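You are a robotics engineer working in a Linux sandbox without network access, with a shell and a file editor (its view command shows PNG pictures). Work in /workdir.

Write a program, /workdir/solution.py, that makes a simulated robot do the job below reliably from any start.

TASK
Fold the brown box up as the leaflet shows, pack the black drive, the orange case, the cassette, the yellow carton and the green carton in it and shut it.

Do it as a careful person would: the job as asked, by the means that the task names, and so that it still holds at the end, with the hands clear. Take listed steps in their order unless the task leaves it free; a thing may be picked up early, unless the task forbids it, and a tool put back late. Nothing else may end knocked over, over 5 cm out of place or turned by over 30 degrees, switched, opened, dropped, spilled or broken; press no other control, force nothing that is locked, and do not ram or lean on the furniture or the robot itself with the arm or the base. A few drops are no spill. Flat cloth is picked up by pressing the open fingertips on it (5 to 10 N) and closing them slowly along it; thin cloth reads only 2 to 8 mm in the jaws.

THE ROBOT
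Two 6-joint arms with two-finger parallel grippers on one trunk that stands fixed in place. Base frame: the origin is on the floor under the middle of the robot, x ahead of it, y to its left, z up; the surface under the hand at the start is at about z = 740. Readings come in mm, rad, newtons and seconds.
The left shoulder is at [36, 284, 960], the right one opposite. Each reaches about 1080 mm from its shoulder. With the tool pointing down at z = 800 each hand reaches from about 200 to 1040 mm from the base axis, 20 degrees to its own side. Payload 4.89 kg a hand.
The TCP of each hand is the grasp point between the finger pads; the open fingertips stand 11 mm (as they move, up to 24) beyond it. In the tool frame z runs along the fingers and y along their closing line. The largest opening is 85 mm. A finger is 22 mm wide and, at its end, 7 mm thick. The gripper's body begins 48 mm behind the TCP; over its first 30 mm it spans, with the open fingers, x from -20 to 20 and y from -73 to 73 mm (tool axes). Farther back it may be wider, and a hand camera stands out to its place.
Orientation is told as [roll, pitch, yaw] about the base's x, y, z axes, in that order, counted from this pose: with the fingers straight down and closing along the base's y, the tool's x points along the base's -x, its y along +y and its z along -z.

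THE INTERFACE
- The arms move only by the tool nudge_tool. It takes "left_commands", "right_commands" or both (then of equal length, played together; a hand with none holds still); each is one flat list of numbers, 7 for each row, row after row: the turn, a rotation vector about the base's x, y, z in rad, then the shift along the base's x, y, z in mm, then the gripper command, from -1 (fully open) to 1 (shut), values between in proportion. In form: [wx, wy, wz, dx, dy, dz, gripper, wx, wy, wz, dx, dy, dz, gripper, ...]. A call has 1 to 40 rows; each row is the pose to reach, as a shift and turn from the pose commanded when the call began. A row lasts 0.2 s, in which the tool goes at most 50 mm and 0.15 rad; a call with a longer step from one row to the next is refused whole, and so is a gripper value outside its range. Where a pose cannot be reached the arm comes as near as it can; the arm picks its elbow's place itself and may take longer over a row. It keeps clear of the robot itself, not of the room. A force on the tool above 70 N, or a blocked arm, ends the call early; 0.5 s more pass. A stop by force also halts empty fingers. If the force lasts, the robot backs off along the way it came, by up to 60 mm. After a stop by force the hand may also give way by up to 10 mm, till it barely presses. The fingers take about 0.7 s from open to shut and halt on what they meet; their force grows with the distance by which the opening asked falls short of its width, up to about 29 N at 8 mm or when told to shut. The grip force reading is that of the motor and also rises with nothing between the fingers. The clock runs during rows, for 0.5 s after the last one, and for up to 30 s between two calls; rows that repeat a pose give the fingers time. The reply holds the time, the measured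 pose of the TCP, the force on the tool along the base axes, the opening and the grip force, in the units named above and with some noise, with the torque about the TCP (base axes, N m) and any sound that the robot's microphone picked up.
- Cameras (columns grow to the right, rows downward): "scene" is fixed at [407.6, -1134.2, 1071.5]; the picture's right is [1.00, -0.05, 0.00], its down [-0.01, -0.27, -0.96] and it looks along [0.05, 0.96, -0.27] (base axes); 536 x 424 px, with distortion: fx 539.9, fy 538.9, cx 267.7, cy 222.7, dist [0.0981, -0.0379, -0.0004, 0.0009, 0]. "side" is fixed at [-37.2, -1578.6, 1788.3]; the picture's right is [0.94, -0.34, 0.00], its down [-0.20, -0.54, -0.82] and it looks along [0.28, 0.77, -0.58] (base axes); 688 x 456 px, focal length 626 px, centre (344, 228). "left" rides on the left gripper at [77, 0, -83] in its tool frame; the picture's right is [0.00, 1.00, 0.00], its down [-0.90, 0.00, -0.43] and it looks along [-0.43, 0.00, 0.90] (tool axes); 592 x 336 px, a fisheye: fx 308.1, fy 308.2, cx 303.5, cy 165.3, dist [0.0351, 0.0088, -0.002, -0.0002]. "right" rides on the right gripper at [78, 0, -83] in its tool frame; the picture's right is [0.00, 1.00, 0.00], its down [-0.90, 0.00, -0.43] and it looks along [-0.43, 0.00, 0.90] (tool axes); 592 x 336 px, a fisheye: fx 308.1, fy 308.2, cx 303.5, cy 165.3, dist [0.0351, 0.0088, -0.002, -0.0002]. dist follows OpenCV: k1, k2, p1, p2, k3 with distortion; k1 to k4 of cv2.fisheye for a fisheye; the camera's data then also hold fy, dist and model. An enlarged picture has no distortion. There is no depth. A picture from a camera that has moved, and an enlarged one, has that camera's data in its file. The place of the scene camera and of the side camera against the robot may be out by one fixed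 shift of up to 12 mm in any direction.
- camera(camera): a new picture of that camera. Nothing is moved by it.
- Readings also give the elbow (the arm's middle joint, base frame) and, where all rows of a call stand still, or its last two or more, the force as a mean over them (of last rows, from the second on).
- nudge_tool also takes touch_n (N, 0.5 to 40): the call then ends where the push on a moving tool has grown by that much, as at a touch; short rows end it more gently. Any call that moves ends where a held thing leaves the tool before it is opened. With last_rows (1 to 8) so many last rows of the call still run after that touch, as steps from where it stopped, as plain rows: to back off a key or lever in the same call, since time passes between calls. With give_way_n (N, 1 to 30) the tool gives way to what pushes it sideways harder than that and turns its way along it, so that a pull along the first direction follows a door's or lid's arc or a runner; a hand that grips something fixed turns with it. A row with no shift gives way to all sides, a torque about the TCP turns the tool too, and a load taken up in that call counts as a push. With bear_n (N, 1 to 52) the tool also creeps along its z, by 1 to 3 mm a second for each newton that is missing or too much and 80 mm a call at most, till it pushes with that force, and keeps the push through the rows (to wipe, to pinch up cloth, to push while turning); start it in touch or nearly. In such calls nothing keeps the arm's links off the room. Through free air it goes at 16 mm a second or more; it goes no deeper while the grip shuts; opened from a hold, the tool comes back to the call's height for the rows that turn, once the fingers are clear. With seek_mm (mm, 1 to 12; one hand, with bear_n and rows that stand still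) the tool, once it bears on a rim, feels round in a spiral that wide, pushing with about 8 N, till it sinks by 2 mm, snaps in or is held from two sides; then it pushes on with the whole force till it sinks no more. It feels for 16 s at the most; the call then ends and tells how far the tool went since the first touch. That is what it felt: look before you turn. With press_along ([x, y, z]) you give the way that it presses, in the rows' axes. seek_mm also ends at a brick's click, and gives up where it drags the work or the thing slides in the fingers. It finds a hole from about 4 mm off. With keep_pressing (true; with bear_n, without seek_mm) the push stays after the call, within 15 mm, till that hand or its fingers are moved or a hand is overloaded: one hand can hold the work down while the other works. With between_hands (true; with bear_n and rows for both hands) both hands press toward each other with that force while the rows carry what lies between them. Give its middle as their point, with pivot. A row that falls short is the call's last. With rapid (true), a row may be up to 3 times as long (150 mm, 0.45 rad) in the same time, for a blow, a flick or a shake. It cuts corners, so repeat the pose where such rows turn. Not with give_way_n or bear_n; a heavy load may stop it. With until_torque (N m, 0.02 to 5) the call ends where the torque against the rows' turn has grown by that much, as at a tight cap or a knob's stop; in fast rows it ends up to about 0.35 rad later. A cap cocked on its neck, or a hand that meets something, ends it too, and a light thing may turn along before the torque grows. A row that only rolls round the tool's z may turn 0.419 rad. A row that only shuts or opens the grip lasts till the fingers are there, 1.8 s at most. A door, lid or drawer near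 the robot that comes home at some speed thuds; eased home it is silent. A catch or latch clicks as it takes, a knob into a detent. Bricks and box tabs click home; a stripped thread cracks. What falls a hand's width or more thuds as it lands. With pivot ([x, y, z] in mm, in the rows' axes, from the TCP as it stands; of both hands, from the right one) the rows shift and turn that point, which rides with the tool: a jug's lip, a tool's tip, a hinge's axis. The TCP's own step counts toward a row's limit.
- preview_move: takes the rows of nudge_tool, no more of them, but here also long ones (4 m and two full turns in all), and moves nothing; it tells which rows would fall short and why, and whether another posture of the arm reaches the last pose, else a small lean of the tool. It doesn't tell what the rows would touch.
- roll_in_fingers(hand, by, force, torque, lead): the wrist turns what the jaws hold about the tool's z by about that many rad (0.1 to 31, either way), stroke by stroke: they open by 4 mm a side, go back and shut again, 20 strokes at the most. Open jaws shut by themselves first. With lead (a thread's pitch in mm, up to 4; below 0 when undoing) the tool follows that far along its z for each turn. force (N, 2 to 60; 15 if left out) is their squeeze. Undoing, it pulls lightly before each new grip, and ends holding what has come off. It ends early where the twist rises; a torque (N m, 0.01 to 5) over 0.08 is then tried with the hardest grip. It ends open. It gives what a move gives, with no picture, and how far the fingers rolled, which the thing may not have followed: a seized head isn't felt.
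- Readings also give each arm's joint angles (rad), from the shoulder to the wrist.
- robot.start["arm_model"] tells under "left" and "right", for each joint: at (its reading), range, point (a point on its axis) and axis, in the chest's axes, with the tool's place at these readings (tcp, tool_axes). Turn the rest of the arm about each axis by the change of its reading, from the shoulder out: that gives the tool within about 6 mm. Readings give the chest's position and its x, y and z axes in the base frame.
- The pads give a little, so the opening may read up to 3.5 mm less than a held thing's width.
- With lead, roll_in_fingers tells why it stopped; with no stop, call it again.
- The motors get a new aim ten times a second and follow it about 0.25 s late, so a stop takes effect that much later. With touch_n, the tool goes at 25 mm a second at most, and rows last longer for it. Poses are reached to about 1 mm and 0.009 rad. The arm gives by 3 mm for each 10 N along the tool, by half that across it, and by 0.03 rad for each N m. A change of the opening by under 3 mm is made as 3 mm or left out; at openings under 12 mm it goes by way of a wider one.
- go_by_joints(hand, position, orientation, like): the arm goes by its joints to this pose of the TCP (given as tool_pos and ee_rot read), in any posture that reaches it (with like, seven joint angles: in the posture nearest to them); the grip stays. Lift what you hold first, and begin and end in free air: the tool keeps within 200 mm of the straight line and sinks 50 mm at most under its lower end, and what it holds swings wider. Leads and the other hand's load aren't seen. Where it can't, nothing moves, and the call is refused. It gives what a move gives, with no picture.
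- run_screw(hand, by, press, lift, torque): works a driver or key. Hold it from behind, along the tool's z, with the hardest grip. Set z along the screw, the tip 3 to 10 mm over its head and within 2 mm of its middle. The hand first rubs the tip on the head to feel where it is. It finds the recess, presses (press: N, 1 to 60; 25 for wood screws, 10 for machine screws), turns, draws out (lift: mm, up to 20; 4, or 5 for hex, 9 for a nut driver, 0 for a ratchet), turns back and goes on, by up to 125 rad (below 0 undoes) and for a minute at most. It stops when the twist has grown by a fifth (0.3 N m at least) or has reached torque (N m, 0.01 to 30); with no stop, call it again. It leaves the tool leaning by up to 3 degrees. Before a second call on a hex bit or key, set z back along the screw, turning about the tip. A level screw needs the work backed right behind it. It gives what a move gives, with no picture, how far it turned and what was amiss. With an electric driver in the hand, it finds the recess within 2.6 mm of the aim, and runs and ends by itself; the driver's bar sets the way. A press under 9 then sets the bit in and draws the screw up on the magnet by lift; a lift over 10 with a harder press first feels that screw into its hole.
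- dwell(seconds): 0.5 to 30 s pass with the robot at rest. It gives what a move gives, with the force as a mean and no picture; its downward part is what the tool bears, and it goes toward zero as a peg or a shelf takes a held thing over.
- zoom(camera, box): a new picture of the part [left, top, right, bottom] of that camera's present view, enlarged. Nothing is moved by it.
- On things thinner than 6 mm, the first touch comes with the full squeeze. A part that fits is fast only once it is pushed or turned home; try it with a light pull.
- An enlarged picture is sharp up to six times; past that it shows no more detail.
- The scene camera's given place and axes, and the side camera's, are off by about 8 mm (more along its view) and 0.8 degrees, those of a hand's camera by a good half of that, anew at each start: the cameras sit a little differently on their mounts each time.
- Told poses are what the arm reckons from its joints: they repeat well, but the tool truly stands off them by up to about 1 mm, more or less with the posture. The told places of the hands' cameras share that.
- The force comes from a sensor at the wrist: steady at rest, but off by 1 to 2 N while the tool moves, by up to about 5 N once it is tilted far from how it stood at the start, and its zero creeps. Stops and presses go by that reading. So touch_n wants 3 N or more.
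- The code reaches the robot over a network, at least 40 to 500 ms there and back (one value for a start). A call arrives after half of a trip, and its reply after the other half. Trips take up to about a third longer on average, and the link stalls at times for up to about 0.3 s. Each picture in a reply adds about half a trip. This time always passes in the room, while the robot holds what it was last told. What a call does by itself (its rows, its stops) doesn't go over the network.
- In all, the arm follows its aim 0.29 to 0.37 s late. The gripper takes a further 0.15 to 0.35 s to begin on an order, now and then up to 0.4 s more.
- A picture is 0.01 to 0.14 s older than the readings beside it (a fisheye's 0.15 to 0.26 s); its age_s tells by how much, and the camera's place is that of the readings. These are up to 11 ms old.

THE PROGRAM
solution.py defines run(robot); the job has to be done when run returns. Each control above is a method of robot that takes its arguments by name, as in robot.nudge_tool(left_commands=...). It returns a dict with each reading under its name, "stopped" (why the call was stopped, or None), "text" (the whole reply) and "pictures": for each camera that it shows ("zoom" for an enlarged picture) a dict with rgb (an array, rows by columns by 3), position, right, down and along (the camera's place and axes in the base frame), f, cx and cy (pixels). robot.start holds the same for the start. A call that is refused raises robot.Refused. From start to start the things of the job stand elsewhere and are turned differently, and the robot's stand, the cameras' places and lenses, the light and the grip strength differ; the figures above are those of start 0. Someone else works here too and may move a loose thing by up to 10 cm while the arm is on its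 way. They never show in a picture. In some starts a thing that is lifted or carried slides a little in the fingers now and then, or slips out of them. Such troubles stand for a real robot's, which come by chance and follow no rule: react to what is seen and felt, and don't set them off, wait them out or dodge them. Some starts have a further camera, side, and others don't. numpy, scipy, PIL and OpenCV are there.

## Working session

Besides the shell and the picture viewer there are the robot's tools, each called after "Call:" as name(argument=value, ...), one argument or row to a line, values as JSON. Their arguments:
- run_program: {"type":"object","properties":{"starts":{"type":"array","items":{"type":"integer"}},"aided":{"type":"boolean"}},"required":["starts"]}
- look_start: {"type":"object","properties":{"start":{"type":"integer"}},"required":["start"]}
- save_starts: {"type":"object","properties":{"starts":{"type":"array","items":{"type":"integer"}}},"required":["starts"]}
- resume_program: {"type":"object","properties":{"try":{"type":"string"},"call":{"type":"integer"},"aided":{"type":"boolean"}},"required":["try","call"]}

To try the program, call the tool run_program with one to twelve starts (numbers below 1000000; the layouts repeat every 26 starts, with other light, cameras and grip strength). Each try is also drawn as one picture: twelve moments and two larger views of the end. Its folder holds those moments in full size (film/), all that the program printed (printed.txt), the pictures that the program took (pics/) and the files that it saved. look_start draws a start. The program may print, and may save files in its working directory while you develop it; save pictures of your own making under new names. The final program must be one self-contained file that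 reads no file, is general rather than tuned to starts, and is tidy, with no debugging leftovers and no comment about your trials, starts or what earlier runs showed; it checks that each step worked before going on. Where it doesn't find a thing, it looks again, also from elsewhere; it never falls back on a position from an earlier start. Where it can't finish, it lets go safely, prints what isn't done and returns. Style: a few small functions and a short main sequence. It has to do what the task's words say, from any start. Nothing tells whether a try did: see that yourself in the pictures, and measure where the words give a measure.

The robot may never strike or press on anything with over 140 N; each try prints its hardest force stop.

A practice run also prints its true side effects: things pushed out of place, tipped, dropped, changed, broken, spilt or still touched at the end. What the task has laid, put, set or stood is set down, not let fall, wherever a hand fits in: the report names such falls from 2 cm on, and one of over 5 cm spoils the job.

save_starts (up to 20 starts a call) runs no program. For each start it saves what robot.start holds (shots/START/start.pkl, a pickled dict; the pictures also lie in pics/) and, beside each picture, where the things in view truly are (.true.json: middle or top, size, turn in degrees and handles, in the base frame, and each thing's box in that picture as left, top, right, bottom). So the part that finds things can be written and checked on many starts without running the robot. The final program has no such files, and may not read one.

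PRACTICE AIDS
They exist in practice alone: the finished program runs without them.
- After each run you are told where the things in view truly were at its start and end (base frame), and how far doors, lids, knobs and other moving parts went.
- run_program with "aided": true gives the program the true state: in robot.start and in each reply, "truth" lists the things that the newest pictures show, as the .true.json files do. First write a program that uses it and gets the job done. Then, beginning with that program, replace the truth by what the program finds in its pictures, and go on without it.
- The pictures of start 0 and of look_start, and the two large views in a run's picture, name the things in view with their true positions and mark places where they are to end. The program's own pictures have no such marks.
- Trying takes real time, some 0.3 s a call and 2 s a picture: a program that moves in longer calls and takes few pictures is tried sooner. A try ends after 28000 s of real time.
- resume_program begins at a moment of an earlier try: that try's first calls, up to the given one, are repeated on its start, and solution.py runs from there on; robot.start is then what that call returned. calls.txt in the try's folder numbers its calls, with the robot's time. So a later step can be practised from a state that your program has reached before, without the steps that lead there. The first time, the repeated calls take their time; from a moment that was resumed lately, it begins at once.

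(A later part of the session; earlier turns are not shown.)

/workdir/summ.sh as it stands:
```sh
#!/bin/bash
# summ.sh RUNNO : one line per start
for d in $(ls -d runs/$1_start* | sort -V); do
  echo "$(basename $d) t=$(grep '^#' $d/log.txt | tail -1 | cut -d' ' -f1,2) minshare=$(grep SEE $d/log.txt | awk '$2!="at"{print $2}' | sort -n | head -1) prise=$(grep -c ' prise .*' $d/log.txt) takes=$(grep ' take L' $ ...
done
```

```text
truly, at the start (base frame, mm): brown box middle [439.0, -263.0, 741.0], turned 176.0 degrees; black drive middle [470.0, 127.0, 752.0], turned -85.0 degrees; brown box inside top [439.0, -265.0, 743.0], turned 176.0 degrees; orange case middle [484.0, 45.0, 752.0], turned -93.0 degrees; cassette middle [334.0, 44.0, 752.0], turned -86.0 degrees; yellow carton middle [332.0, 127.0, 757.0], turned -92.0 degrees; green carton middle [410.0, 65.0, 757.0], turned 4.0 degrees; box leaflet middle [732.0, -458.0, 873.0], turned -94.0 degrees; green audio plug middle [691.0, 234.0, 751.0], turned 90.0 degrees; red audio plug middle [641.0, 254.0, 751.0], turned 90.0 degrees; red audio plug middle [691.0, 278.0, 751.0], turned 90.0 degrees; green audio plug middle [641.0, 210.0, 751.0], turned 90.0 degrees; blue audio plug middle [641.0, 298.0, 751.0], turned 90.0 degrees; blue audio plug middle [691.0, 322.0, 751.0], turned 90.0 degrees; yellow audio plug middle [641.0, 342.0, 751.0], turned 90.0 degrees; brown box left back ear middle [552.0, -384.0, 741.0], turned to 0.0 degrees (shut 90.0, open 0.0)
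truly, at the end (base frame, mm): brown box middle [505.0, -209.0, 741.0], turned 172.0 degrees; brown box inside top [505.0, -210.0, 743.0], turned 172.0 degrees; orange case middle [463.0, -249.0, 751.0], turned 172.0 degrees; cassette middle [548.0, -216.0, 751.0], turned -98.0 degrees; yellow carton middle [533.0, -264.0, 756.0], turned -98.0 degrees; green carton middle [547.0, -163.0, 756.0], turned -98.0 degrees; brown box back wall middle [493.0, -295.0, 767.0], turned to 87.5 degrees (shut 90.0, open 0.0); brown box lid middle [504.0, -216.0, 792.0], turned to 92.8 degrees (shut 90.0, open 0.0); brown box right back ear middle [426.0, -282.0, 767.0], turned to 89.4 degrees (shut 90.0, open 0.0); brown box left back ear middle [561.0, -301.0, 767.0], turned to 89.4 degrees (shut 90.0, open 0.0); brown box left lid wing middle [596.0, -225.0, 772.0], turned to 91.2 degrees (shut 90.0, open 0.0); brown box right lid wing middle [414.0, -200.0, 772.0], turned to 89.4 degrees (shut 90.0, open 0.0); brown box right side middle [410.0, -195.0, 767.0], turned to 89.6 degrees (shut 90.0, open 0.0); brown box left side middle [601.0, -222.0, 767.0], turned to 89.6 degrees (shut 90.0, open 0.0); brown box wall top middle [517.0, -126.0, 793.0], turned to 87.0 degrees (shut 90.0, open 0.0); brown box lid flap middle [516.0, -134.0, 770.0], turned to 86.3 degrees (shut 90.0, open 0.0)
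truly, parts that move: brown box left back ear turns from 90 (shut) to 0 (open) degrees: 0 at the start, -54.2 to 149.3 on the way, 89.4 at the end; brown box left side turns from 90 (shut) to 0 (open) degrees: 0 at the start, 0 to 153.6 on the way, 89.6 at the end; brown box left lid wing turns from 90 (shut) to 0 (open) degrees: 0 at the start, 0 to 158.7 on the way, 91.2 at the end; brown box back wall turns from 90 (shut) to 0 (open) degrees: -0 at the start, -0.7 to 90.5 on the way, 87.5 at the end; brown box front wall turns from 90 (shut) to 0 (open) degrees: -0 at the start, -0.1 to 90.5 on the way, 89.5 at the end; brown box right side turns from 90 (shut) to 0 (open) degrees: 0 at the start, 0 to 154.7 on the way, 89.6 at the end; brown box right back ear turns from 90 (shut) to 0 (open) degrees: 0 at the start, -58.2 to 151.7 on the way, 89.4 at the end; brown box wall top turns from 90 (shut) to 0 (open) degrees: -0 at the start, -0 to 94.5 on the way, 87 at the end

start 40: the program ran to its end; ended at 736 s after 325 calls; force stops 0; side effects: none; picture: runs/033_start40/film.png
truly, at the start (base frame, mm): brown box middle [461.0, -249.0, 741.0], turned 174.0 degrees; black drive middle [355.0, 228.0, 752.0], turned -14.0 degrees; brown box inside top [461.0, -251.0, 743.0], turned 174.0 degrees; orange case middle [437.0, 215.0, 752.0], turned -23.0 degrees; cassette middle [388.0, 73.0, 752.0], turned -15.0 degrees; yellow carton middle [309.0, 98.0, 757.0], turned -22.0 degrees; green carton middle [394.0, 151.0, 757.0], turned 74.0 degrees; green audio lead middle [611.0, 224.0, 746.0]; red audio lead middle [611.0, 268.0, 746.0]; green audio plug middle [691.0, 210.0, 751.0], turned 90.0 degrees; blue audio lead middle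 [611.0, 312.0, 746.0]; rushes tray middle [373.0, 151.0, 745.0], turned -17.0 degrees; audio lead tray middle [650.0, 288.0, 745.0], turned -90.0 degrees; red audio plug middle [691.0, 254.0, 751.0], turned 90.0 degrees; blue audio plug middle [691.0, 298.0, 751.0], turned 90.0 degrees; yellow audio lead middle [611.0, 356.0, 746.0]
truly, at the end (base frame, mm): brown box middle [514.0, -217.0, 741.0], turned 170.0 degrees; black drive middle [474.0, -197.0, 751.0], turned 80.0 degrees; brown box inside top [514.0, -219.0, 743.0], turned 170.0 degrees; orange case middle [472.0, -255.0, 751.0], turned -10.0 degrees; cassette middle [558.0, -227.0, 751.0], turned 81.0 degrees; yellow carton middle [542.0, -273.0, 756.0], turned -100.0 degrees; green carton middle [559.0, -173.0, 756.0], turned 80.0 degrees; brown box back wall middle [499.0, -303.0, 767.0], turned to 87.5 degrees (shut 90.0, open 0.0); brown box lid middle [513.0, -224.0, 792.0], turned to 92.6 degrees (shut 90.0, open 0.0); brown box left back ear middle [567.0, -311.0, 767.0], turned to 89.4 degrees (shut 90.0, open 0.0); brown box right back ear middle [433.0, -287.0, 767.0], turned to 89.4 degrees (shut 90.0, open 0.0); brown box left lid wing middle [604.0, -237.0, 772.0], turned to 91.3 degrees (shut 90.0, open 0.0); brown box right lid wing middle [423.0, -205.0, 772.0], turned to 90.1 degrees (shut 90.0, open 0.0); brown box left side middle [610.0, -234.0, 767.0], turned to 89.6 degrees (shut 90.0, open 0.0); brown box right side middle [419.0, -200.0, 767.0], turned to 89.6 degrees (shut 90.0, open 0.0); brown box wall top middle [529.0, -135.0, 793.0], turned to 87.5 degrees (shut 90.0, open 0.0)
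truly, parts that move: brown box left side turns from 90 (shut) to 0 (open) degrees: 0 at the start, 0 to 155.2 on the way, 89.6 at the end; brown box front wall turns from 90 (shut) to 0 (open) degrees: -0 at the start, -0.1 to 90.5 on the way, 89.4 at the end; brown box left front ear turns from 90 (shut) to 0 (open) degrees: -0 at the start, -59.6 to 150.7 on the way, 89.6 at the end; brown box wall top turns from 90 (shut) to 0 (open) degrees: -0 at the start, -0 to 94.7 on the way, 87.5 at the end; brown box inner wall turns from 90 (shut) to 0 (open) degrees: -0 at the start, -0 to 154.7 on the way, 91.9 at the end; brown box left back ear turns from 90 (shut) to 0 (open) degrees: 0 at the start, -59.6 to 147.9 on the way, 89.4 at the end; brown box back wall turns from 90 (shut) to 0 (open) degrees: -0 at the start, -1 to 90.5 on the way, 87.5 at the end; brown box right side turns from 90 (shut) to 0 (open) degrees: 0 at the start, 0 to 154.4 on the way, 89.6 at the end

start 41: the program ran to its end; ended at 755 s after 312 calls; force stops 0; side effects: none; picture: runs/033_start41/film.png
truly, at the start (base frame, mm): brown box middle [428.0, -268.0, 741.0], turned -172.0 degrees; black drive middle [357.0, 36.0, 752.0], turned 88.0 degrees; brown box inside top [429.0, -269.0, 743.0], turned -172.0 degrees; orange case middle [352.0, 118.0, 752.0], turned 80.0 degrees; cassette middle [501.0, 102.0, 752.0], turned 87.0 degrees; yellow carton middle [494.0, 20.0, 757.0], turned 81.0 degrees; green carton middle [424.0, 91.0, 757.0], turned 177.0 degrees; green audio lead middle [561.0, 224.0, 746.0]; green audio plug middle [641.0, 210.0, 751.0], turned 90.0 degrees; brown box left side middle [549.0, -250.0, 741.0], turned to 0.0 degrees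 (shut 90.0, open 0.0); brown box left back ear middle [565.0, -360.0, 741.0], turned to 0.0 degrees (shut 90.0, open 0.0); red audio plug middle [641.0, 254.0, 751.0], turned 90.0 degrees; red audio lead middle [561.0, 268.0, 746.0]; green audio plug middle [691.0, 234.0, 751.0], turned 90.0 degrees; box leaflet middle [753.0, -427.0, 873.0], turned -91.0 degrees; audio lead tray middle [600.0, 288.0, 745.0], turned -90.0 degrees
truly, at the end (base frame, mm): brown box middle [491.0, -192.0, 741.0], turned 179.0 degrees; black drive middle [447.0, -177.0, 751.0], turned 89.0 degrees; brown box inside top [491.0, -193.0, 743.0], turned 179.0 degrees; orange case middle [454.0, -237.0, 751.0], turned -1.0 degrees; cassette middle [535.0, -193.0, 751.0], turned 89.0 degrees; yellow carton middle [524.0, -244.0, 756.0], turned 89.0 degrees; green carton middle [526.0, -140.0, 756.0], turned 89.0 degrees; brown box back wall middle [490.0, -279.0, 767.0], turned to 87.5 degrees (shut 90.0, open 0.0); brown box lid middle [491.0, -199.0, 792.0], turned to 92.6 degrees (shut 90.0, open 0.0); brown box right back ear middle [422.0, -274.0, 767.0], turned to 89.4 degrees (shut 90.0, open 0.0); brown box left back ear middle [558.0, -276.0, 767.0], turned to 89.4 degrees (shut 90.0, open 0.0); brown box right lid wing middle [398.0, -194.0, 772.0], turned to 89.0 degrees (shut 90.0, open 0.0); brown box left lid wing middle [582.0, -197.0, 772.0], turned to 91.0 degrees (shut 90.0, open 0.0); brown box right side middle [394.0, -190.0, 767.0], turned to 89.6 degrees (shut 90.0, open 0.0); brown box left side middle [588.0, -193.0, 767.0], turned to 89.6 degrees (shut 90.0, open 0.0); brown box wall top middle [492.0, -108.0, 793.0], turned to 90.0 degrees (shut 90.0, open 0.0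)
truly, parts that move: brown box left side turns from 90 (shut) to 0 (open) degrees: 0 at the start, 0 to 154.9 on the way, 89.6 at the end; brown box left back ear turns from 90 (shut) to 0 (open) degrees: 0 at the start, -58.6 to 151.5 on the way, 89.4 at the end; brown box back wall turns from 90 (shut) to 0 (open) degrees: -0 at the start, -1.3 to 90.5 on the way, 87.5 at the end; brown box left front ear turns from 90 (shut) to 0 (open) degrees: -0 at the start, -58.6 to 149.9 on the way, 89.6 at the end; brown box left lid wing turns from 90 (shut) to 0 (open) degrees: 0 at the start, 0 to 157.6 on the way, 91 at the end; brown box front wall turns from 90 (shut) to 0 (open) degrees: -0 at the start, -0.1 to 90.5 on the way, 89.5 at the end; brown box right side turns from 90 (shut) to 0 (open) degrees: 0 at the start, 0 to 152.5 on the way, 89.6 at the end; brown box right back ear turns from 90 (shut) to 0 (open) degrees: 0 at the start, -50.5 to 152 on the way, 89.4 at the end

start 42: the program ran to its end; ended at 728 s after 308 calls; force stops 0; side effects: none; picture: runs/033_start42/film.png
truly, at the start (base frame, mm): brown box middle [411.0, -184.0, 741.0], turned -168.0 degrees; black drive middle [296.0, 279.0, 752.0], turned -9.0 degrees; brown box inside top [411.0, -185.0, 743.0], turned -168.0 degrees; orange case middle [379.0, 274.0, 752.0], turned -17.0 degrees; cassette middle [344.0, 128.0, 752.0], turned -10.0 degrees; yellow carton middle [263.0, 145.0, 757.0], turned -16.0 degrees; green carton middle [342.0, 206.0, 757.0], turned 80.0 degrees; box leaflet middle [740.0, -385.0, 873.0], turned -102.0 degrees; brown box left back ear middle [553.0, -268.0, 741.0], turned to 0.0 degrees (shut 90.0, open 0.0); brown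 box left side middle [531.0, -159.0, 741.0], turned to 0.0 degrees (shut 90.0, open 0.0); yellow audio lead middle [561.0, 406.0, 746.0]; blue audio lead middle [561.0, 362.0, 746.0]; yellow audio plug middle [641.0, 392.0, 751.0], turned 90.0 degrees; blue audio plug middle [641.0, 348.0, 751.0], turned 90.0 degrees; audio lead tray middle [600.0, 338.0, 745.0], turned -90.0 degrees; red audio lead middle [561.0, 318.0, 746.0]
truly, at the end (base frame, mm): brown box middle [458.0, -137.0, 741.0], turned -177.0 degrees; black drive middle [412.0, -126.0, 751.0], turned 93.0 degrees; brown box inside top [458.0, -138.0, 743.0], turned -177.0 degrees; orange case middle [425.0, -184.0, 751.0], turned 3.0 degrees; cassette middle [502.0, -136.0, 751.0], turned 94.0 degrees; yellow carton middle [496.0, -187.0, 756.0], turned -86.0 degrees; green carton middle [490.0, -84.0, 756.0], turned 93.0 degrees; brown box back wall middle [463.0, -224.0, 767.0], turned to 87.5 degrees (shut 90.0, open 0.0); brown box lid middle [459.0, -144.0, 792.0], turned to 92.5 degrees (shut 90.0, open 0.0); brown box right back ear middle [395.0, -224.0, 767.0], turned to 89.4 degrees (shut 90.0, open 0.0); brown box left back ear middle [531.0, -216.0, 767.0], turned to 89.4 degrees (shut 90.0, open 0.0); brown box right lid wing middle [367.0, -146.0, 773.0], turned to 90.4 degrees (shut 90.0, open 0.0); brown box left lid wing middle [550.0, -135.0, 773.0], turned to 92.2 degrees (shut 90.0, open 0.0); brown box right side middle [362.0, -142.0, 767.0], turned to 89.6 degrees (shut 90.0, open 0.0); brown box left side middle [555.0, -131.0, 767.0], turned to 89.6 degrees (shut 90.0, open 0.0); brown box wall top middle [453.0, -53.0, 793.0], turned to 89.9 degrees (shut 90.0, open 0.0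)
truly, parts that move: brown box left back ear turns from 90 (shut) to 0 (open) degrees: 0 at the start, -51.3 to 151.6 on the way, 89.4 at the end; brown box left side turns from 90 (shut) to 0 (open) degrees: 0 at the start, 0 to 152.8 on the way, 89.6 at the end; brown box left lid wing turns from 90 (shut) to 0 (open) degrees: 0 at the start, 0 to 159.7 on the way, 92.2 at the end; brown box left front ear turns from 90 (shut) to 0 (open) degrees: -0 at the start, -51.3 to 150 on the way, 89.6 at the end; brown box back wall turns from 90 (shut) to 0 (open) degrees: -0 at the start, -0.8 to 90.5 on the way, 87.5 at the end; brown box right side turns from 90 (shut) to 0 (open) degrees: 0 at the start, 0 to 155.3 on the way, 89.6 at the end; brown box front wall turns from 90 (shut) to 0 (open) degrees: -0 at the start, -0.1 to 90.5 on the way, 89.5 at the end; brown box right back ear turns from 90 (shut) to 0 (open) degrees: 0 at the start, -60.2 to 151.3 on the way, 89.4 at the end

start 43: the program ran to its end; ended at 255 s after 134 calls; force stops 0; side effects: rushes box front is still touched; rushes box inner is still touched; picture: runs/033_start43/film.png
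truly, at the start (base frame, mm): brown box middle [441.0, -282.0, 741.0], turned -161.0 degrees; black drive middle [425.0, 4.0, 752.0], turned -179.0 degrees; brown box inside top [441.0, -283.0, 743.0], turned -161.0 degrees; orange case middle [342.0, -5.0, 752.0], turned 173.0 degrees; cassette middle [352.0, 145.0, 752.0], turned 180.0 degrees; yellow carton middle [435.0, 142.0, 757.0], turned 174.0 degrees; green carton middle [367.0, 69.0, 757.0], turned -90.0 degrees; green audio lead middle [611.0, 175.0, 746.0]; red audio lead middle [611.0, 219.0, 746.0]; blue audio lead middle [611.0, 263.0, 746.0]; box leaflet middle [767.0, -479.0, 873.0], turned -91.0 degrees; audio lead tray middle [650.0, 238.0, 745.0], turned -90.0 degrees; yellow audio lead middle [611.0, 307.0, 746.0]; green audio plug middle [691.0, 160.0, 751.0], turned 90.0 degrees; red audio plug middle [691.0, 204.0, 751.0], turned 90.0 degrees; blue audio plug middle [691.0, 248.0, 751.0], turned 90.0 degrees
truly, at the end (base frame, mm): brown box middle [443.0, -278.0, 741.0], turned -161.0 degrees; black drive middle [425.0, 4.0, 752.0], turned -179.0 degrees; brown box inside top [443.0, -279.0, 743.0], turned -161.0 degrees; orange case middle [342.0, -5.0, 752.0], turned 173.0 degrees; cassette middle [352.0, 145.0, 752.0], turned 180.0 degrees; yellow carton middle [435.0, 142.0, 757.0], turned 174.0 degrees; green carton middle [367.0, 69.0, 757.0], turned -90.0 degrees; brown box wall top middle [415.0, -196.0, 795.0], turned to 36.9 degrees (shut 90.0, open 0.0); brown box inner wall middle [420.0, -211.0, 777.0], turned to 112.0 degrees (shut 90.0, open 0.0); brown box front wall middle [414.0, -195.0, 767.0], turned to 88.3 degrees (shut 90.0, open 0.0); brown box right front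 ear middle [351.0, -221.0, 768.0], turned to 89.5 degrees (shut 90.0, open 0.0); brown box left front ear middle [480.0, -176.0, 768.0], turned to 89.4 degrees (shut 90.0, open 0.0); brown box right side middle [351.0, -309.0, 767.0], turned to 87.8 degrees (shut 90.0, open 0.0); brown box left side middle [535.0, -246.0, 767.0], turned to 87.8 degrees (shut 90.0, open 0.0); brown box back wall middle [480.0, -384.0, 741.0], turned to 0.0 degrees (shut 90.0, open 0.0); brown box right back ear middle [372.0, -416.0, 766.0], turned to -31.4 degrees (shut 90.0, open 0.0)
truly, parts that move: brown box left back ear turns from 90 (shut) to 0 (open) degrees: 0 at the start, -46.3 to 0 on the way, -19.8 at the end; brown box left lid wing turns from 90 (shut) to 0 (open) degrees: 0 at the start, 0 to 0 on the way, 0 at the end; brown box left side turns from 90 (shut) to 0 (open) degrees: 0 at the start, 0 to 151.5 on the way, 87.8 at the end; brown box back wall turns from 90 (shut) to 0 (open) degrees: -0 at the start, -0.2 to 0.3 on the way, 0 at the end; brown box left front ear turns from 90 (shut) to 0 (open) degrees: -0 at the start, -46.3 to 151.3 on the way, 89.4 at the end; brown box front wall turns from 90 (shut) to 0 (open) degrees: -0 at the start, -0.1 to 90.5 on the way, 88.3 at the end; brown box right side turns from 90 (shut) to 0 (open) degrees: 0 at the start, 0 to 156 on the way, 87.8 at the end; brown box wall top turns from 90 (shut) to 0 (open) degrees: -0 at the start, -0 to 55.5 on the way, 36.9 at the end
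Stopped: stopped in row 1 (left hand): the arm was blocked (arm near the other arm); the commanded pose is now the measured one. Not done: fold the box, pack the black drive, pack the orange case, pack the cassette, pack the yellow carton, pack the green carton, shut the box

start 44: the program ran to its end; ended at 674 s after 308 calls; force stops 0; side effects: none; picture: runs/033_start44/film.png
truly, at the start (base frame, mm): brown box middle [513.0, -125.0, 741.0], turned 158.0 degrees; black drive middle [498.0, 240.0, 752.0], turned -87.0 degrees; brown box inside top [512.0, -127.0, 743.0], turned 158.0 degrees; orange case middle [510.0, 158.0, 752.0], turned -95.0 degrees; cassette middle [360.0, 162.0, 752.0], turned -88.0 degrees; yellow carton middle [360.0, 245.0, 757.0], turned -94.0 degrees; green carton middle [436.0, 180.0, 757.0], turned 2.0 degrees; red audio lead middle [611.0, 368.0, 746.0]; green audio lead middle [611.0, 324.0, 746.0]; blue audio lead middle [611.0, 412.0, 746.0]; audio lead tray middle [650.0, 388.0, 745.0], turned -90.0 degrees; red audio plug middle [691.0, 354.0, 751.0], turned 90.0 degrees; blue audio plug middle [691.0, 398.0, 751.0], turned 90.0 degrees; green audio plug middle [691.0, 310.0, 751.0], turned 90.0 degrees; yellow audio lead middle [611.0, 456.0, 746.0]; yellow audio plug middle [691.0, 442.0, 751.0], turned 90.0 degrees
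truly, at the end (base frame, mm): brown box middle [520.0, -123.0, 741.0], turned 165.0 degrees; black drive middle [481.0, -99.0, 751.0], turned -105.0 degrees; brown box inside top [520.0, -125.0, 743.0], turned 165.0 degrees; orange case middle [474.0, -158.0, 751.0], turned 165.0 degrees; cassette middle [561.0, -137.0, 751.0], turned -105.0 degrees; yellow carton middle [539.0, -183.0, 756.0], turned -105.0 degrees; green carton middle [567.0, -83.0, 756.0], turned -105.0 degrees; brown box back wall middle [497.0, -208.0, 767.0], turned to 87.5 degrees (shut 90.0, open 0.0); brown box lid middle [518.0, -130.0, 792.0], turned to 92.5 degrees (shut 90.0, open 0.0); brown box right back ear middle [432.0, -186.0, 767.0], turned to 89.4 degrees (shut 90.0, open 0.0); brown box left back ear middle [564.0, -222.0, 767.0], turned to 89.4 degrees (shut 90.0, open 0.0); brown box right lid wing middle [430.0, -103.0, 773.0], turned to 88.4 degrees (shut 90.0, open 0.0); brown box left lid wing middle [607.0, -151.0, 773.0], turned to 92.4 degrees (shut 90.0, open 0.0); brown box right side middle [427.0, -98.0, 767.0], turned to 89.6 degrees (shut 90.0, open 0.0); brown box left side middle [613.0, -149.0, 767.0], turned to 89.7 degrees (shut 90.0, open 0.0); brown box wall top middle [542.0, -43.0, 793.0], turned to 90.3 degrees (shut 90.0, open 0.0)
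truly, parts that move: brown box left side turns from 90 (shut) to 0 (open) degrees: 0 at the start, 0 to 155.9 on the way, 89.7 at the end; brown box front wall turns from 90 (shut) to 0 (open) degrees: -0 at the start, -0.1 to 90.5 on the way, 89.4 at the end; brown box back wall turns from 90 (shut) to 0 (open) degrees: -0 at the start, -1.7 to 90.5 on the way, 87.5 at the end; brown box wall top turns from 90 (shut) to 0 (open) degrees: -0 at the start, -0 to 95.1 on the way, 90.3 at the end; brown box left front ear turns from 90 (shut) to 0 (open) degrees: -0 at the start, -62 to 150.4 on the way, 89.6 at the end; brown box left back ear turns from 90 (shut) to 0 (open) degrees: 0 at the start, -61.9 to 149.3 on the way, 89.4 at the end; brown box right side turns from 90 (shut) to 0 (open) degrees: 0 at the start, 0 to 151.6 on the way, 89.6 at the end; brown box inner wall turns from 90 (shut) to 0 (open) degrees: -0 at the start, -0 to 153.3 on the way, 89.2 at the end

start 46: the program ran to its end; ended at 717 s after 309 calls; force stops 0; side effects: none; picture: runs/033_start46/film.png
truly, at the start (base frame, mm): brown box middle [459.0, -237.0, 741.0], turned 179.0 degrees; black drive middle [443.0, 126.0, 752.0], turned -82.0 degrees; brown box inside top [459.0, -239.0, 743.0], turned 179.0 degrees; orange case middle [462.0, 45.0, 752.0], turned -90.0 degrees; cassette middle [312.0, 37.0, 752.0], turned -83.0 degrees; yellow carton middle [305.0, 120.0, 757.0], turned -89.0 degrees; green carton middle [386.0, 61.0, 757.0], turned 7.0 degrees; box leaflet middle [739.0, -419.0, 873.0], turned -95.0 degrees; brown box left back ear middle [579.0, -351.0, 741.0], turned to 0.0 degrees (shut 90.0, open 0.0); brown box left side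 middle [581.0, -239.0, 741.0], turned to 0.0 degrees (shut 90.0, open 0.0); brown box left lid wing middle [567.0, -461.0, 741.0], turned to 0.0 degrees (shut 90.0, open 0.0); brown box back wall middle [457.0, -349.0, 741.0], turned to -0.0 degrees (shut 90.0, open 0.0); green audio lead middle [561.0, 224.0, 746.0]; brown box left front ear middle [583.0, -126.0, 741.0], turned to -0.0 degrees (shut 90.0, open 0.0); brown box lid middle [455.0, -456.0, 741.0], turned to 0.0 degrees (shut 90.0, open 0.0); green audio plug middle [641.0, 210.0, 751.0], turned 90.0 degrees
truly, at the end (base frame, mm): brown box middle [504.0, -205.0, 741.0], turned 173.0 degrees; black drive middle [461.0, -186.0, 751.0], turned -98.0 degrees; brown box inside top [504.0, -206.0, 743.0], turned 173.0 degrees; orange case middle [463.0, -245.0, 751.0], turned 173.0 degrees; cassette middle [547.0, -212.0, 751.0], turned -97.0 degrees; yellow carton middle [533.0, -260.0, 756.0], turned -97.0 degrees; green carton middle [545.0, -159.0, 756.0], turned -97.0 degrees; brown box back wall middle [493.0, -292.0, 767.0], turned to 87.5 degrees (shut 90.0, open 0.0); brown box lid middle [503.0, -212.0, 792.0], turned to 92.6 degrees (shut 90.0, open 0.0); brown box right back ear middle [426.0, -279.0, 767.0], turned to 89.4 degrees (shut 90.0, open 0.0); brown box left back ear middle [562.0, -296.0, 767.0], turned to 89.4 degrees (shut 90.0, open 0.0); brown box right lid wing middle [412.0, -197.0, 772.0], turned to 89.4 degrees (shut 90.0, open 0.0); brown box left lid wing middle [595.0, -220.0, 772.0], turned to 90.5 degrees (shut 90.0, open 0.0); brown box right side middle [408.0, -193.0, 767.0], turned to 89.6 degrees (shut 90.0, open 0.0); brown box left side middle [600.0, -217.0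, 767.0], turned to 89.6 degrees (shut 90.0, open 0.0); brown box wall top middle [514.0, -122.0, 793.0], turned to 87.8 degrees (shut 90.0, open 0.0)
truly, parts that move: brown box left back ear turns from 90 (shut) to 0 (open) degrees: 0 at the start, -57.1 to 150.7 on the way, 89.4 at the end; brown box left side turns from 90 (shut) to 0 (open) degrees: 0 at the start, 0 to 154.5 on the way, 89.6 at the end; brown box left lid wing turns from 90 (shut) to 0 (open) degrees: 0 at the start, 0 to 156.8 on the way, 90.5 at the end; brown box back wall turns from 90 (shut) to 0 (open) degrees: -0 at the start, -1.2 to 90.5 on the way, 87.5 at the end; brown box left front ear turns from 90 (shut) to 0 (open) degrees: -0 at the start, -57.2 to 149.9 on the way, 89.6 at the end; brown box lid turns from 90 (shut) to 0 (open) degrees: 0 at the start, -0.3 to 92.6 on the way, 92.6 at the end; brown box front wall turns from 90 (shut) to 0 (open) degrees: -0 at the start, -0.1 to 90.5 on the way, 89.5 at the end; brown box lid flap turns from 90 (shut) to 0 (open) degrees: 0 at the start, 0 to 107.2 on the way, 86.7 at the end

start 47: the program ran to its end; ended at 648 s after 292 calls; force stops 0; side effects: none; picture: runs/033_start47/film.png
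truly, at the start (base frame, mm): brown box middle [539.0, -125.0, 741.0], turned 161.0 degrees; black drive middle [548.0, 277.0, 752.0], turned -90.0 degrees; brown box inside top [539.0, -127.0, 743.0], turned 161.0 degrees; orange case middle [557.0, 194.0, 752.0], turned -98.0 degrees; cassette middle [407.0, 205.0, 752.0], turned -91.0 degrees; yellow carton middle [411.0, 288.0, 757.0], turned -97.0 degrees; green carton middle [484.0, 220.0, 757.0], turned -1.0 degrees; yellow audio lead middle [661.0, 506.0, 746.0]; blue audio lead middle [661.0, 462.0, 746.0]; red audio lead middle [661.0, 418.0, 746.0]; audio lead tray middle [700.0, 438.0, 745.0], turned -90.0 degrees; yellow audio plug middle [741.0, 492.0, 751.0], turned 90.0 degrees; green audio lead middle [661.0, 374.0, 746.0]; blue audio plug middle [741.0, 448.0, 751.0], turned 90.0 degrees; brown box front wall middle [576.0, -19.0, 741.0], turned to -0.0 degrees (shut 90.0, open 0.0); red audio plug middle [741.0, 404.0, 751.0], turned 90.0 degrees
truly, at the end (base frame, mm): brown box middle [557.0, -127.0, 741.0], turned 165.0 degrees; black drive middle [517.0, -103.0, 751.0], turned -105.0 degrees; brown box inside top [556.0, -129.0, 743.0], turned 165.0 degrees; orange case middle [510.0, -160.0, 751.0], turned 165.0 degrees; cassette middle [599.0, -140.0, 751.0], turned -105.0 degrees; yellow carton middle [578.0, -186.0, 756.0], turned -105.0 degrees; green carton middle [605.0, -85.0, 756.0], turned -105.0 degrees; brown box back wall middle [534.0, -212.0, 767.0], turned to 87.5 degrees (shut 90.0, open 0.0); brown box lid middle [555.0, -134.0, 792.0], turned to 92.8 degrees (shut 90.0, open 0.0); brown box right back ear middle [469.0, -190.0, 767.0], turned to 89.4 degrees (shut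 90.0, open 0.0); brown box left back ear middle [601.0, -225.0, 767.0], turned to 89.4 degrees (shut 90.0, open 0.0); brown box right lid wing middle [467.0, -107.0, 772.0], turned to 88.7 degrees (shut 90.0, open 0.0); brown box left lid wing middle [644.0, -155.0, 772.0], turned to 91.5 degrees (shut 90.0, open 0.0); brown box right side middle [464.0, -102.0, 767.0], turned to 89.6 degrees (shut 90.0, open 0.0); brown box left side middle [650.0, -152.0, 767.0], turned to 89.6 degrees (shut 90.0, open 0.0); brown box wall top middle [579.0, -46.0, 792.0], turned to 92.1 degrees (shut 90.0, open 0.0)
truly, parts that move: brown box front wall turns from 90 (shut) to 0 (open) degrees: -0 at the start, -0.1 to 90.5 on the way, 89.5 at the end; brown box wall top turns from 90 (shut) to 0 (open) degrees: -0 at the start, -0 to 95.2 on the way, 92.1 at the end; brown box inner wall turns from 90 (shut) to 0 (open) degrees: -0 at the start, -0 to 153.9 on the way, 87.7 at the end; brown box right side turns from 90 (shut) to 0 (open) degrees: 0 at the start, 0 to 151.7 on the way, 89.6 at the end; brown box left side turns from 90 (shut) to 0 (open) degrees: 0 at the start, 0 to 154.7 on the way, 89.6 at the end; brown box right front ear turns from 90 (shut) to 0 (open) degrees: -0 at the start, -47.7 to 150.2 on the way, 89.6 at the end; brown box left front ear turns from 90 (shut) to 0 (open) degrees: -0 at the start, -57.8 to 151.5 on the way, 89.6 at the end; brown box back wall turns from 90 (shut) to 0 (open) degrees: -0 at the start, -1.9 to 90.5 on the way, 87.5 at the end

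start 48: the program ran to its end; ended at 740 s after 311 calls; force stops 0; side effects: none; picture: runs/033_start48/film.png
truly, at the start (base frame, mm): brown box middle [419.0, -161.0, 741.0], turned 164.0 degrees; black drive middle [387.0, 135.0, 752.0], turned -175.0 degrees; brown box inside top [418.0, -163.0, 743.0], turned 164.0 degrees; orange case middle [305.0, 120.0, 752.0], turned 177.0 degrees; cassette middle [304.0, 270.0, 752.0], turned -176.0 degrees; yellow carton middle [387.0, 273.0, 757.0], turned 178.0 degrees; green carton middle [325.0, 194.0, 757.0], turned -86.0 degrees; brown box left front ear middle [568.0, -88.0, 741.0], turned to -0.0 degrees (shut 90.0, open 0.0); brown box front wall middle [451.0, -54.0, 741.0], turned to -0.0 degrees (shut 90.0, open 0.0); brown box wall top middle [459.0, -26.0, 741.0], turned to -0.0 degrees (shut 90.0, open 0.0); brown box left side middle [536.0, -196.0, 741.0], turned to 0.0 degrees (shut 90.0, open 0.0); brown box inner wall middle [467.0, 1.0, 741.0], turned to -0.0 degrees (shut 90.0, open 0.0); yellow audio plug middle [691.0, 366.0, 751.0], turned 90.0 degrees; blue audio plug middle [691.0, 322.0, 751.0], turned 90.0 degrees; yellow audio plug middle [641.0, 342.0, 751.0], turned 90.0 degrees; blue audio plug middle [641.0, 298.0, 751.0], turned 90.0 degrees
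truly, at the end (base frame, mm): brown box middle [484.0, -142.0, 741.0], turned 176.0 degrees; black drive middle [440.0, -127.0, 751.0], turned -94.0 degrees; brown box inside top [484.0, -144.0, 743.0], turned 176.0 degrees; orange case middle [444.0, -186.0, 751.0], turned 177.0 degrees; cassette middle [526.0, -148.0, 751.0], turned -94.0 degrees; yellow carton middle [515.0, -198.0, 756.0], turned 86.0 degrees; green carton middle [522.0, -94.0, 756.0], turned -94.0 degrees; brown box back wall middle [478.0, -229.0, 767.0], turned to 87.5 degrees (shut 90.0, open 0.0); brown box lid middle [483.0, -149.0, 792.0], turned to 92.6 degrees (shut 90.0, open 0.0); brown box right back ear middle [410.0, -221.0, 767.0], turned to 89.4 degrees (shut 90.0, open 0.0); brown box left back ear middle [546.0, -230.0, 767.0], turned to 89.4 degrees (shut 90.0, open 0.0); brown box left lid wing middle [575.0, -152.0, 772.0], turned to 91.8 degrees (shut 90.0, open 0.0); brown box right lid wing middle [392.0, -140.0, 772.0], turned to 89.6 degrees (shut 90.0, open 0.0); brown box right side middle [387.0, -136.0, 767.0], turned to 89.6 degrees (shut 90.0, open 0.0); brown box left side middle [580.0, -148.0, 767.0], turned to 89.6 degrees (shut 90.0, open 0.0); brown box wall top middle [489.0, -59.0, 793.0], turned to 87.2 degrees (shut 90.0, open 0.0)
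truly, parts that move: brown box left front ear turns from 90 (shut) to 0 (open) degrees: -0 at the start, -63.3 to 149.9 on the way, 89.6 at the end; brown box front wall turns from 90 (shut) to 0 (open) degrees: -0 at the start, -0.1 to 90.5 on the way, 89.5 at the end; brown box wall top turns from 90 (shut) to 0 (open) degrees: -0 at the start, -0 to 95.1 on the way, 87.2 at the end; brown box left side turns from 90 (shut) to 0 (open) degrees: 0 at the start, 0 to 156.3 on the way, 89.6 at the end; brown box inner wall turns from 90 (shut) to 0 (open) degrees: -0 at the start, -0 to 154.7 on the way, 92.8 at the end; brown box left back ear turns from 90 (shut) to 0 (open) degrees: 0 at the start, -63.3 to 149.6 on the way, 89.4 at the end; brown box right front ear turns from 90 (shut) to 0 (open) degrees: -0 at the start, -50.8 to 152.5 on the way, 89.6 at the end; brown box back wall turns from 90 (shut) to 0 (open) degrees: -0 at the start, -1.5 to 90.5 on the way, 87.5 at the end
```

```bash
cd /workdir && ./summ.sh 033; echo; tail -42 runs/033_start43/log.txt | cut -c1-230; echo; grep -E "black" runs/033_start38/log.txt | cut -c1-200; grep -E " (take|lower|bring) " runs/033_start38/log.txt | head -20 | cut -c1-200
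```

```text
033_start31 t=#330 712s minshare=0.84 prise=42 takes=30 notfound=2 reach=0 thud=0 stops=1 | 
033_start35 t=#294 671s minshare=0.91 prise=42 takes=25 notfound=3 reach=0 thud=0 stops=0 | 
033_start36 t=#352 743s minshare=0.82 prise=42 takes=40 notfound=1 reach=0 thud=0 stops=2 | 
033_start38 t=#322 700s minshare=0.85 prise=42 takes=30 notfound=2 reach=0 thud=0 stops=0 | 
033_start40 t=#324 736s minshare=0.87 prise=42 takes=30 notfound=3 reach=0 thud=0 stops=1 | 
033_start41 t=#311 754s minshare=0.89 prise=42 takes=25 notfound=2 reach=0 thud=0 stops=1 | 
033_start42 t=#307 728s minshare=0.91 prise=42 takes=25 notfound=4 reach=0 thud=0 stops=1 | 
033_start43 t=#134 254s minshare=0.91 prise=24 takes=0 notfound=0 reach=29 thud=0 stops=3 | Stopped: stopped in row 1 (left hand): the arm was blocked (arm near the other arm); the commanded pose is now the measured one. Not done: fold the box, pack the black drive, pack the orange case, pac
033_start44 t=#307 674s minshare=0.91 prise=42 takes=25 notfound=0 reach=0 thud=0 stops=0 | 
033_start46 t=#308 717s minshare=0.90 prise=42 takes=25 notfound=0 reach=0 thud=0 stops=2 | 
033_start47 t=#291 648s minshare=0.80 prise=42 takes=25 notfound=1 reach=0 thud=0 stops=0 | 
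033_start48 t=#310 740s minshare=0.88 prise=42 takes=25 notfound=1 reach=0 thud=0 stops=2 | 

    HEARD right hand out of reach, approached as far as the arm can: row 1 (row 1: the arm would meet the other arm; short by 15.0 mm and 0.0 rad)
#101 223s lock_tabs R [75.7 74.5 77.7] F[ 0.7 -0.7 -0.4] g0 ri=54 in=121 s-=88
    HEARD right hand out of reach, approached as far as the arm can: row 1 (row 1: the arm would meet the robot's body; short by 0.0 mm and 0.0 rad)
    HEARD right hand out of reach, approached as far as the arm can: row 1 (row 1: the arm would meet the robot's body; short by 0.0 mm and 0.0 rad)
    HEARD right hand out of reach, approached as far as the arm can: row 1 (row 1: the arm would meet the robot's body; short by 2.0 mm and 0.0 rad)
    HEARD right hand out of reach, approached as far as the arm can: row 1 (row 1: the arm would meet the robot's body; short by 3.0 mm and 0.0 rad)
    HEARD right hand out of reach, approached as far as the arm can: row 2 (row 2: the arm would meet the robot's body; short by 0.0 mm and 0.0 rad)
    HEARD right hand out of reach, approached as far as the arm can: row 2 (row 2: the arm would meet the robot's body; short by 0.0 mm and 0.0 rad)
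#108 229s lock_tabs R [75.9 74.3 70.3] F[ 0.4 -0.  -0.4] g0 
    HEARD right hand out of reach, approached as far as the arm can: row 1 (row 1: the arm would meet the robot's body; short by 0.0 mm and 0.0 rad)
    HEARD right hand out of reach, approached as far as the arm can: row 1 (row 1: the arm would meet the robot's body; short by 3.0 mm and 0.0 rad)
    HEARD right hand out of reach, approached as far as the arm can: row 2 (row 2: the arm would meet the robot's body; short by 0.0 mm and 0.0 rad)
    HEARD right hand out of reach, approached as far as the arm can: row 1 (row 1: the arm would meet the robot's body; short by 6.0 mm and 0.0 rad)
    HEARD right hand out of reach, approached as far as the arm can: row 1 (row 1: the arm would meet the robot's body; short by 5.0 mm and 0.0 rad)
    HEARD right hand out of reach, approached as far as the arm can: row 2 (row 2: the arm would meet the robot's body; short by 0.0 mm and 0.0 rad)
#115 236s lock_tabs R [75.6 73.3 62.5] F[ 0.2  0.6 -0.1] g0 
    STOP stopped in row 1 (left hand): the arm was blocked (arm near the other arm); the commanded pose is now the measured one
    HEARD right hand out of reach, approached as far as the arm can: row 1 (row 1: the arm would meet the robot's body; short by 0.0 mm and 0.0 rad)
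#116 236s lock_tabs R [75.7 73.3 62.5] F[ 0.5  0.5 -0.3] g0 
#117 238s until L [-9.5 82.9 23.2] F[-0.1  0.1  0.4] g19 ri=40
    STOP stopped in row 1 (left hand): the arm was blocked (arm near the other arm); the commanded pose is now the measured one
    HEARD left hand out of reach, approached as far as the arm can: row 1 (row 1: the arm would meet the other arm; short by 32.0 mm and 0.0 rad)
#118 239s until L [-9.6 82.9 23.3] F[-0.5 -0.2 -0.3] g19 
#119 240s run L [-9.2 83.  23.8] F[-0.4 -0.7  0.4] g26 in=114
    STOP stopped in row 1 (left hand): the arm was blocked (hand on something outside); the commanded pose is now the measured one
    HEARD left hand out of reach, approached as far as the arm can: row 1 (row 1: the arm would meet the other arm; short by 32.0 mm and 0.0 rad)
#120 241s run L [-9.3 82.8 24.3] F[ 0.4 -0.4  1.1] g26 
#121 243s run R [75.7 73.4 62.3] F[ 0.5  0.3 -0.2] g8 
#122 244s run R [ 75.4  73.4 132.6] F[ 0.4 -0.4 -0.1] g8 ri=37
    HEARD right hand out of reach, approached as far as the arm can: row 1 (row 1: the arm would meet the other arm; short by 21.0 mm and 0.0 rad)
    HEARD right hand out of reach, approached as far as the arm can: row 1 (row 1: the arm would meet the other arm; short by 27.0 mm and 0.0 rad)
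    HEARD right hand out of reach, approached as far as the arm can: row 1 (row 1: the arm would meet the other arm; short by 27.0 mm and 0.0 rad)
    HEARD right hand out of reach, approached as far as the arm can: row 1 (row 1: the arm would meet the other arm; short by 27.0 mm and 0.0 rad)
    HEARD right hand out of reach, approached as far as the arm can: row 1 (row 1: the arm would meet the other arm; short by 27.0 mm and 0.0 rad)
    HEARD right hand out of reach, approached as far as the arm can: row 1 (row 1: the arm would meet the other arm; short by 27.0 mm and 0.0 rad)
    HEARD right hand out of reach, approached as far as the arm can: row 1 (row 1: the arm would meet the other arm; short by 27.0 mm and 0.0 rad)
    HEARD right hand out of reach, approached as far as the arm can: row 1 (row 1: the arm would meet the other arm; short by 27.0 mm and 0.0 rad)
    HEARD right hand out of reach, approached as far as the arm can: row 1 (row 1: the arm would meet the other arm; short by 27.0 mm and 0.0 rad)
    HEARD right hand out of reach, approached as far as the arm can: row 1 (row 1: the arm would meet the other arm; short by 27.0 mm and 0.0 rad)
    HEARD right hand out of reach, approached as far as the arm can: row 1 (row 1: the arm would meet the other arm; short by 27.0 mm and 0.0 rad)
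    HEARD right hand out of reach, approached as far as the arm can: row 1 (row 1: the arm would meet the other arm; short by 27.0 mm and 0.0 rad)
#134 254s run R [ 75.2  73.4 144.8] F[ 0.3  0.2 -0.6] g8 

  SPOT#207 black drive q0.83 0.83 0.90  err [ 0.3 -0.5] 0.7 z752 tilt 0
  SPOT#209 black drive q0.98 0.83 0.91  err [-1.3 -1. ] 0.2 z752 tilt 0
  SPOT#219 black drive q0.95 0.94 0.70  err [-1.5  2.3] 0.5 z751 tilt 0
#208 475s take L [-83.9 327.4 129.2] F[ 0.9 -0.2 -0.4] g85  thing [-83.5 328.1  12. ] yaw 13 tilt 0
#210 477s take L [-85.4 326.8  60.2] F[0.3 0.1 0.3] g58  thing [-83.5 328.1  12. ] yaw 13 tilt 0
#211 480s take L [-84.6 326.8  10.5] F[ 0.5  0.3 -0.1] g58  thing [-83.5 328.1  12. ] yaw 13 tilt 0
#212 481s take L [-84.6 326.7   8.2] F[0.6 0.  0.3] g46  thing [-83.3 327.1  12. ] yaw 13 tilt 0
#213 482s take L [-84.9 326.9  33.5] F[ 0.8 -0.2 -2. ] g46  thing [-83.3 327.1  38. ] yaw 13 tilt 0
#214 486s lower L [-45.8  12.9  69.8] F[ 0.3  0.1 -0.9] g46 ba=24 thing [-43.9  12.5  74. ] yaw 0 tilt 0
#215 489s lower L [-45.5  12.9   8. ] F[ 0.6 -0.  -0.6] g46  thing [-43.9  12.5  12. ] yaw 0 tilt 0
#216 491s bring L [-45.4  12.8   9.5] F[ 0.7 -0.1 -0.1] g54  thing [-43.9  12.5  11. ] yaw 0 tilt 0
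#217 492s bring L [-45.5  12.9  78.9] F[ 1.2  0.3 -0.9] g54  thing [-43.9  12.5  11. ] yaw 0 tilt 0
#228 512s take L [-57.9 249.1 130.5] F[ 0.3 -0.3 -0.2] g85  thing [-57.7 248.8  12. ] yaw 5 tilt 0
#230 514s take L [-58.  248.6  59.5] F[ 0.8 -0.3 -0.1] g52  thing [-57.7 248.8  12. ] yaw 5 tilt 0
#231 516s take L [-57.9 248.4  10.1] F[ 0.2 -0.8  0. ] g52  thing [-57.7 248.8  12. ] yaw 5 tilt 0
#232 518s take L [-57.9 248.4   8.4] F[ 0.5 -0.1  0.4] g40  thing [-56.7 248.9  12. ] yaw 5 tilt 0
#233 519s take L [-57.9 248.3  34. ] F[ 0.9 -0.1 -1.5] g40  thing [-56.6 248.   38. ] yaw 5 tilt 0
#234 523s lower L [-36.9 -44.9  69.9] F[ 0.1 -0.2 -0.6] g40  thing [-37.2 -46.4  74. ] yaw 89 tilt 1
#235 527s lower L [-36.9 -44.9   7.6] F[ 0.6 -0.2  0. ] g40  thing [-36.2 -46.2  12. ] yaw 89 tilt 0
#236 528s bring L [-36.9 -44.9   8.9] F[ 0.3 -0.2 -0.1] g49  thing [-36.2 -46.2  11. ] yaw 89 tilt 0
#237 530s bring L [-36.5 -45.1  79.4] F[ 0.6 -0.7 -0.7] g49  thing [-36.2 -46.2  11. ] yaw 89 tilt 0
#244 543s take L [-205.6  226.   127.9] F[ 0.7 -0.3 -0.3] g85  thing [-205.5  225.9   12. ] yaw 12 tilt 0
#246 545s take L [-206.1  226.1   61. ] F[ 0.4 -0.5  0.6] g62  thing [-205.5  225.9   12. ] yaw 12 tilt 0
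```

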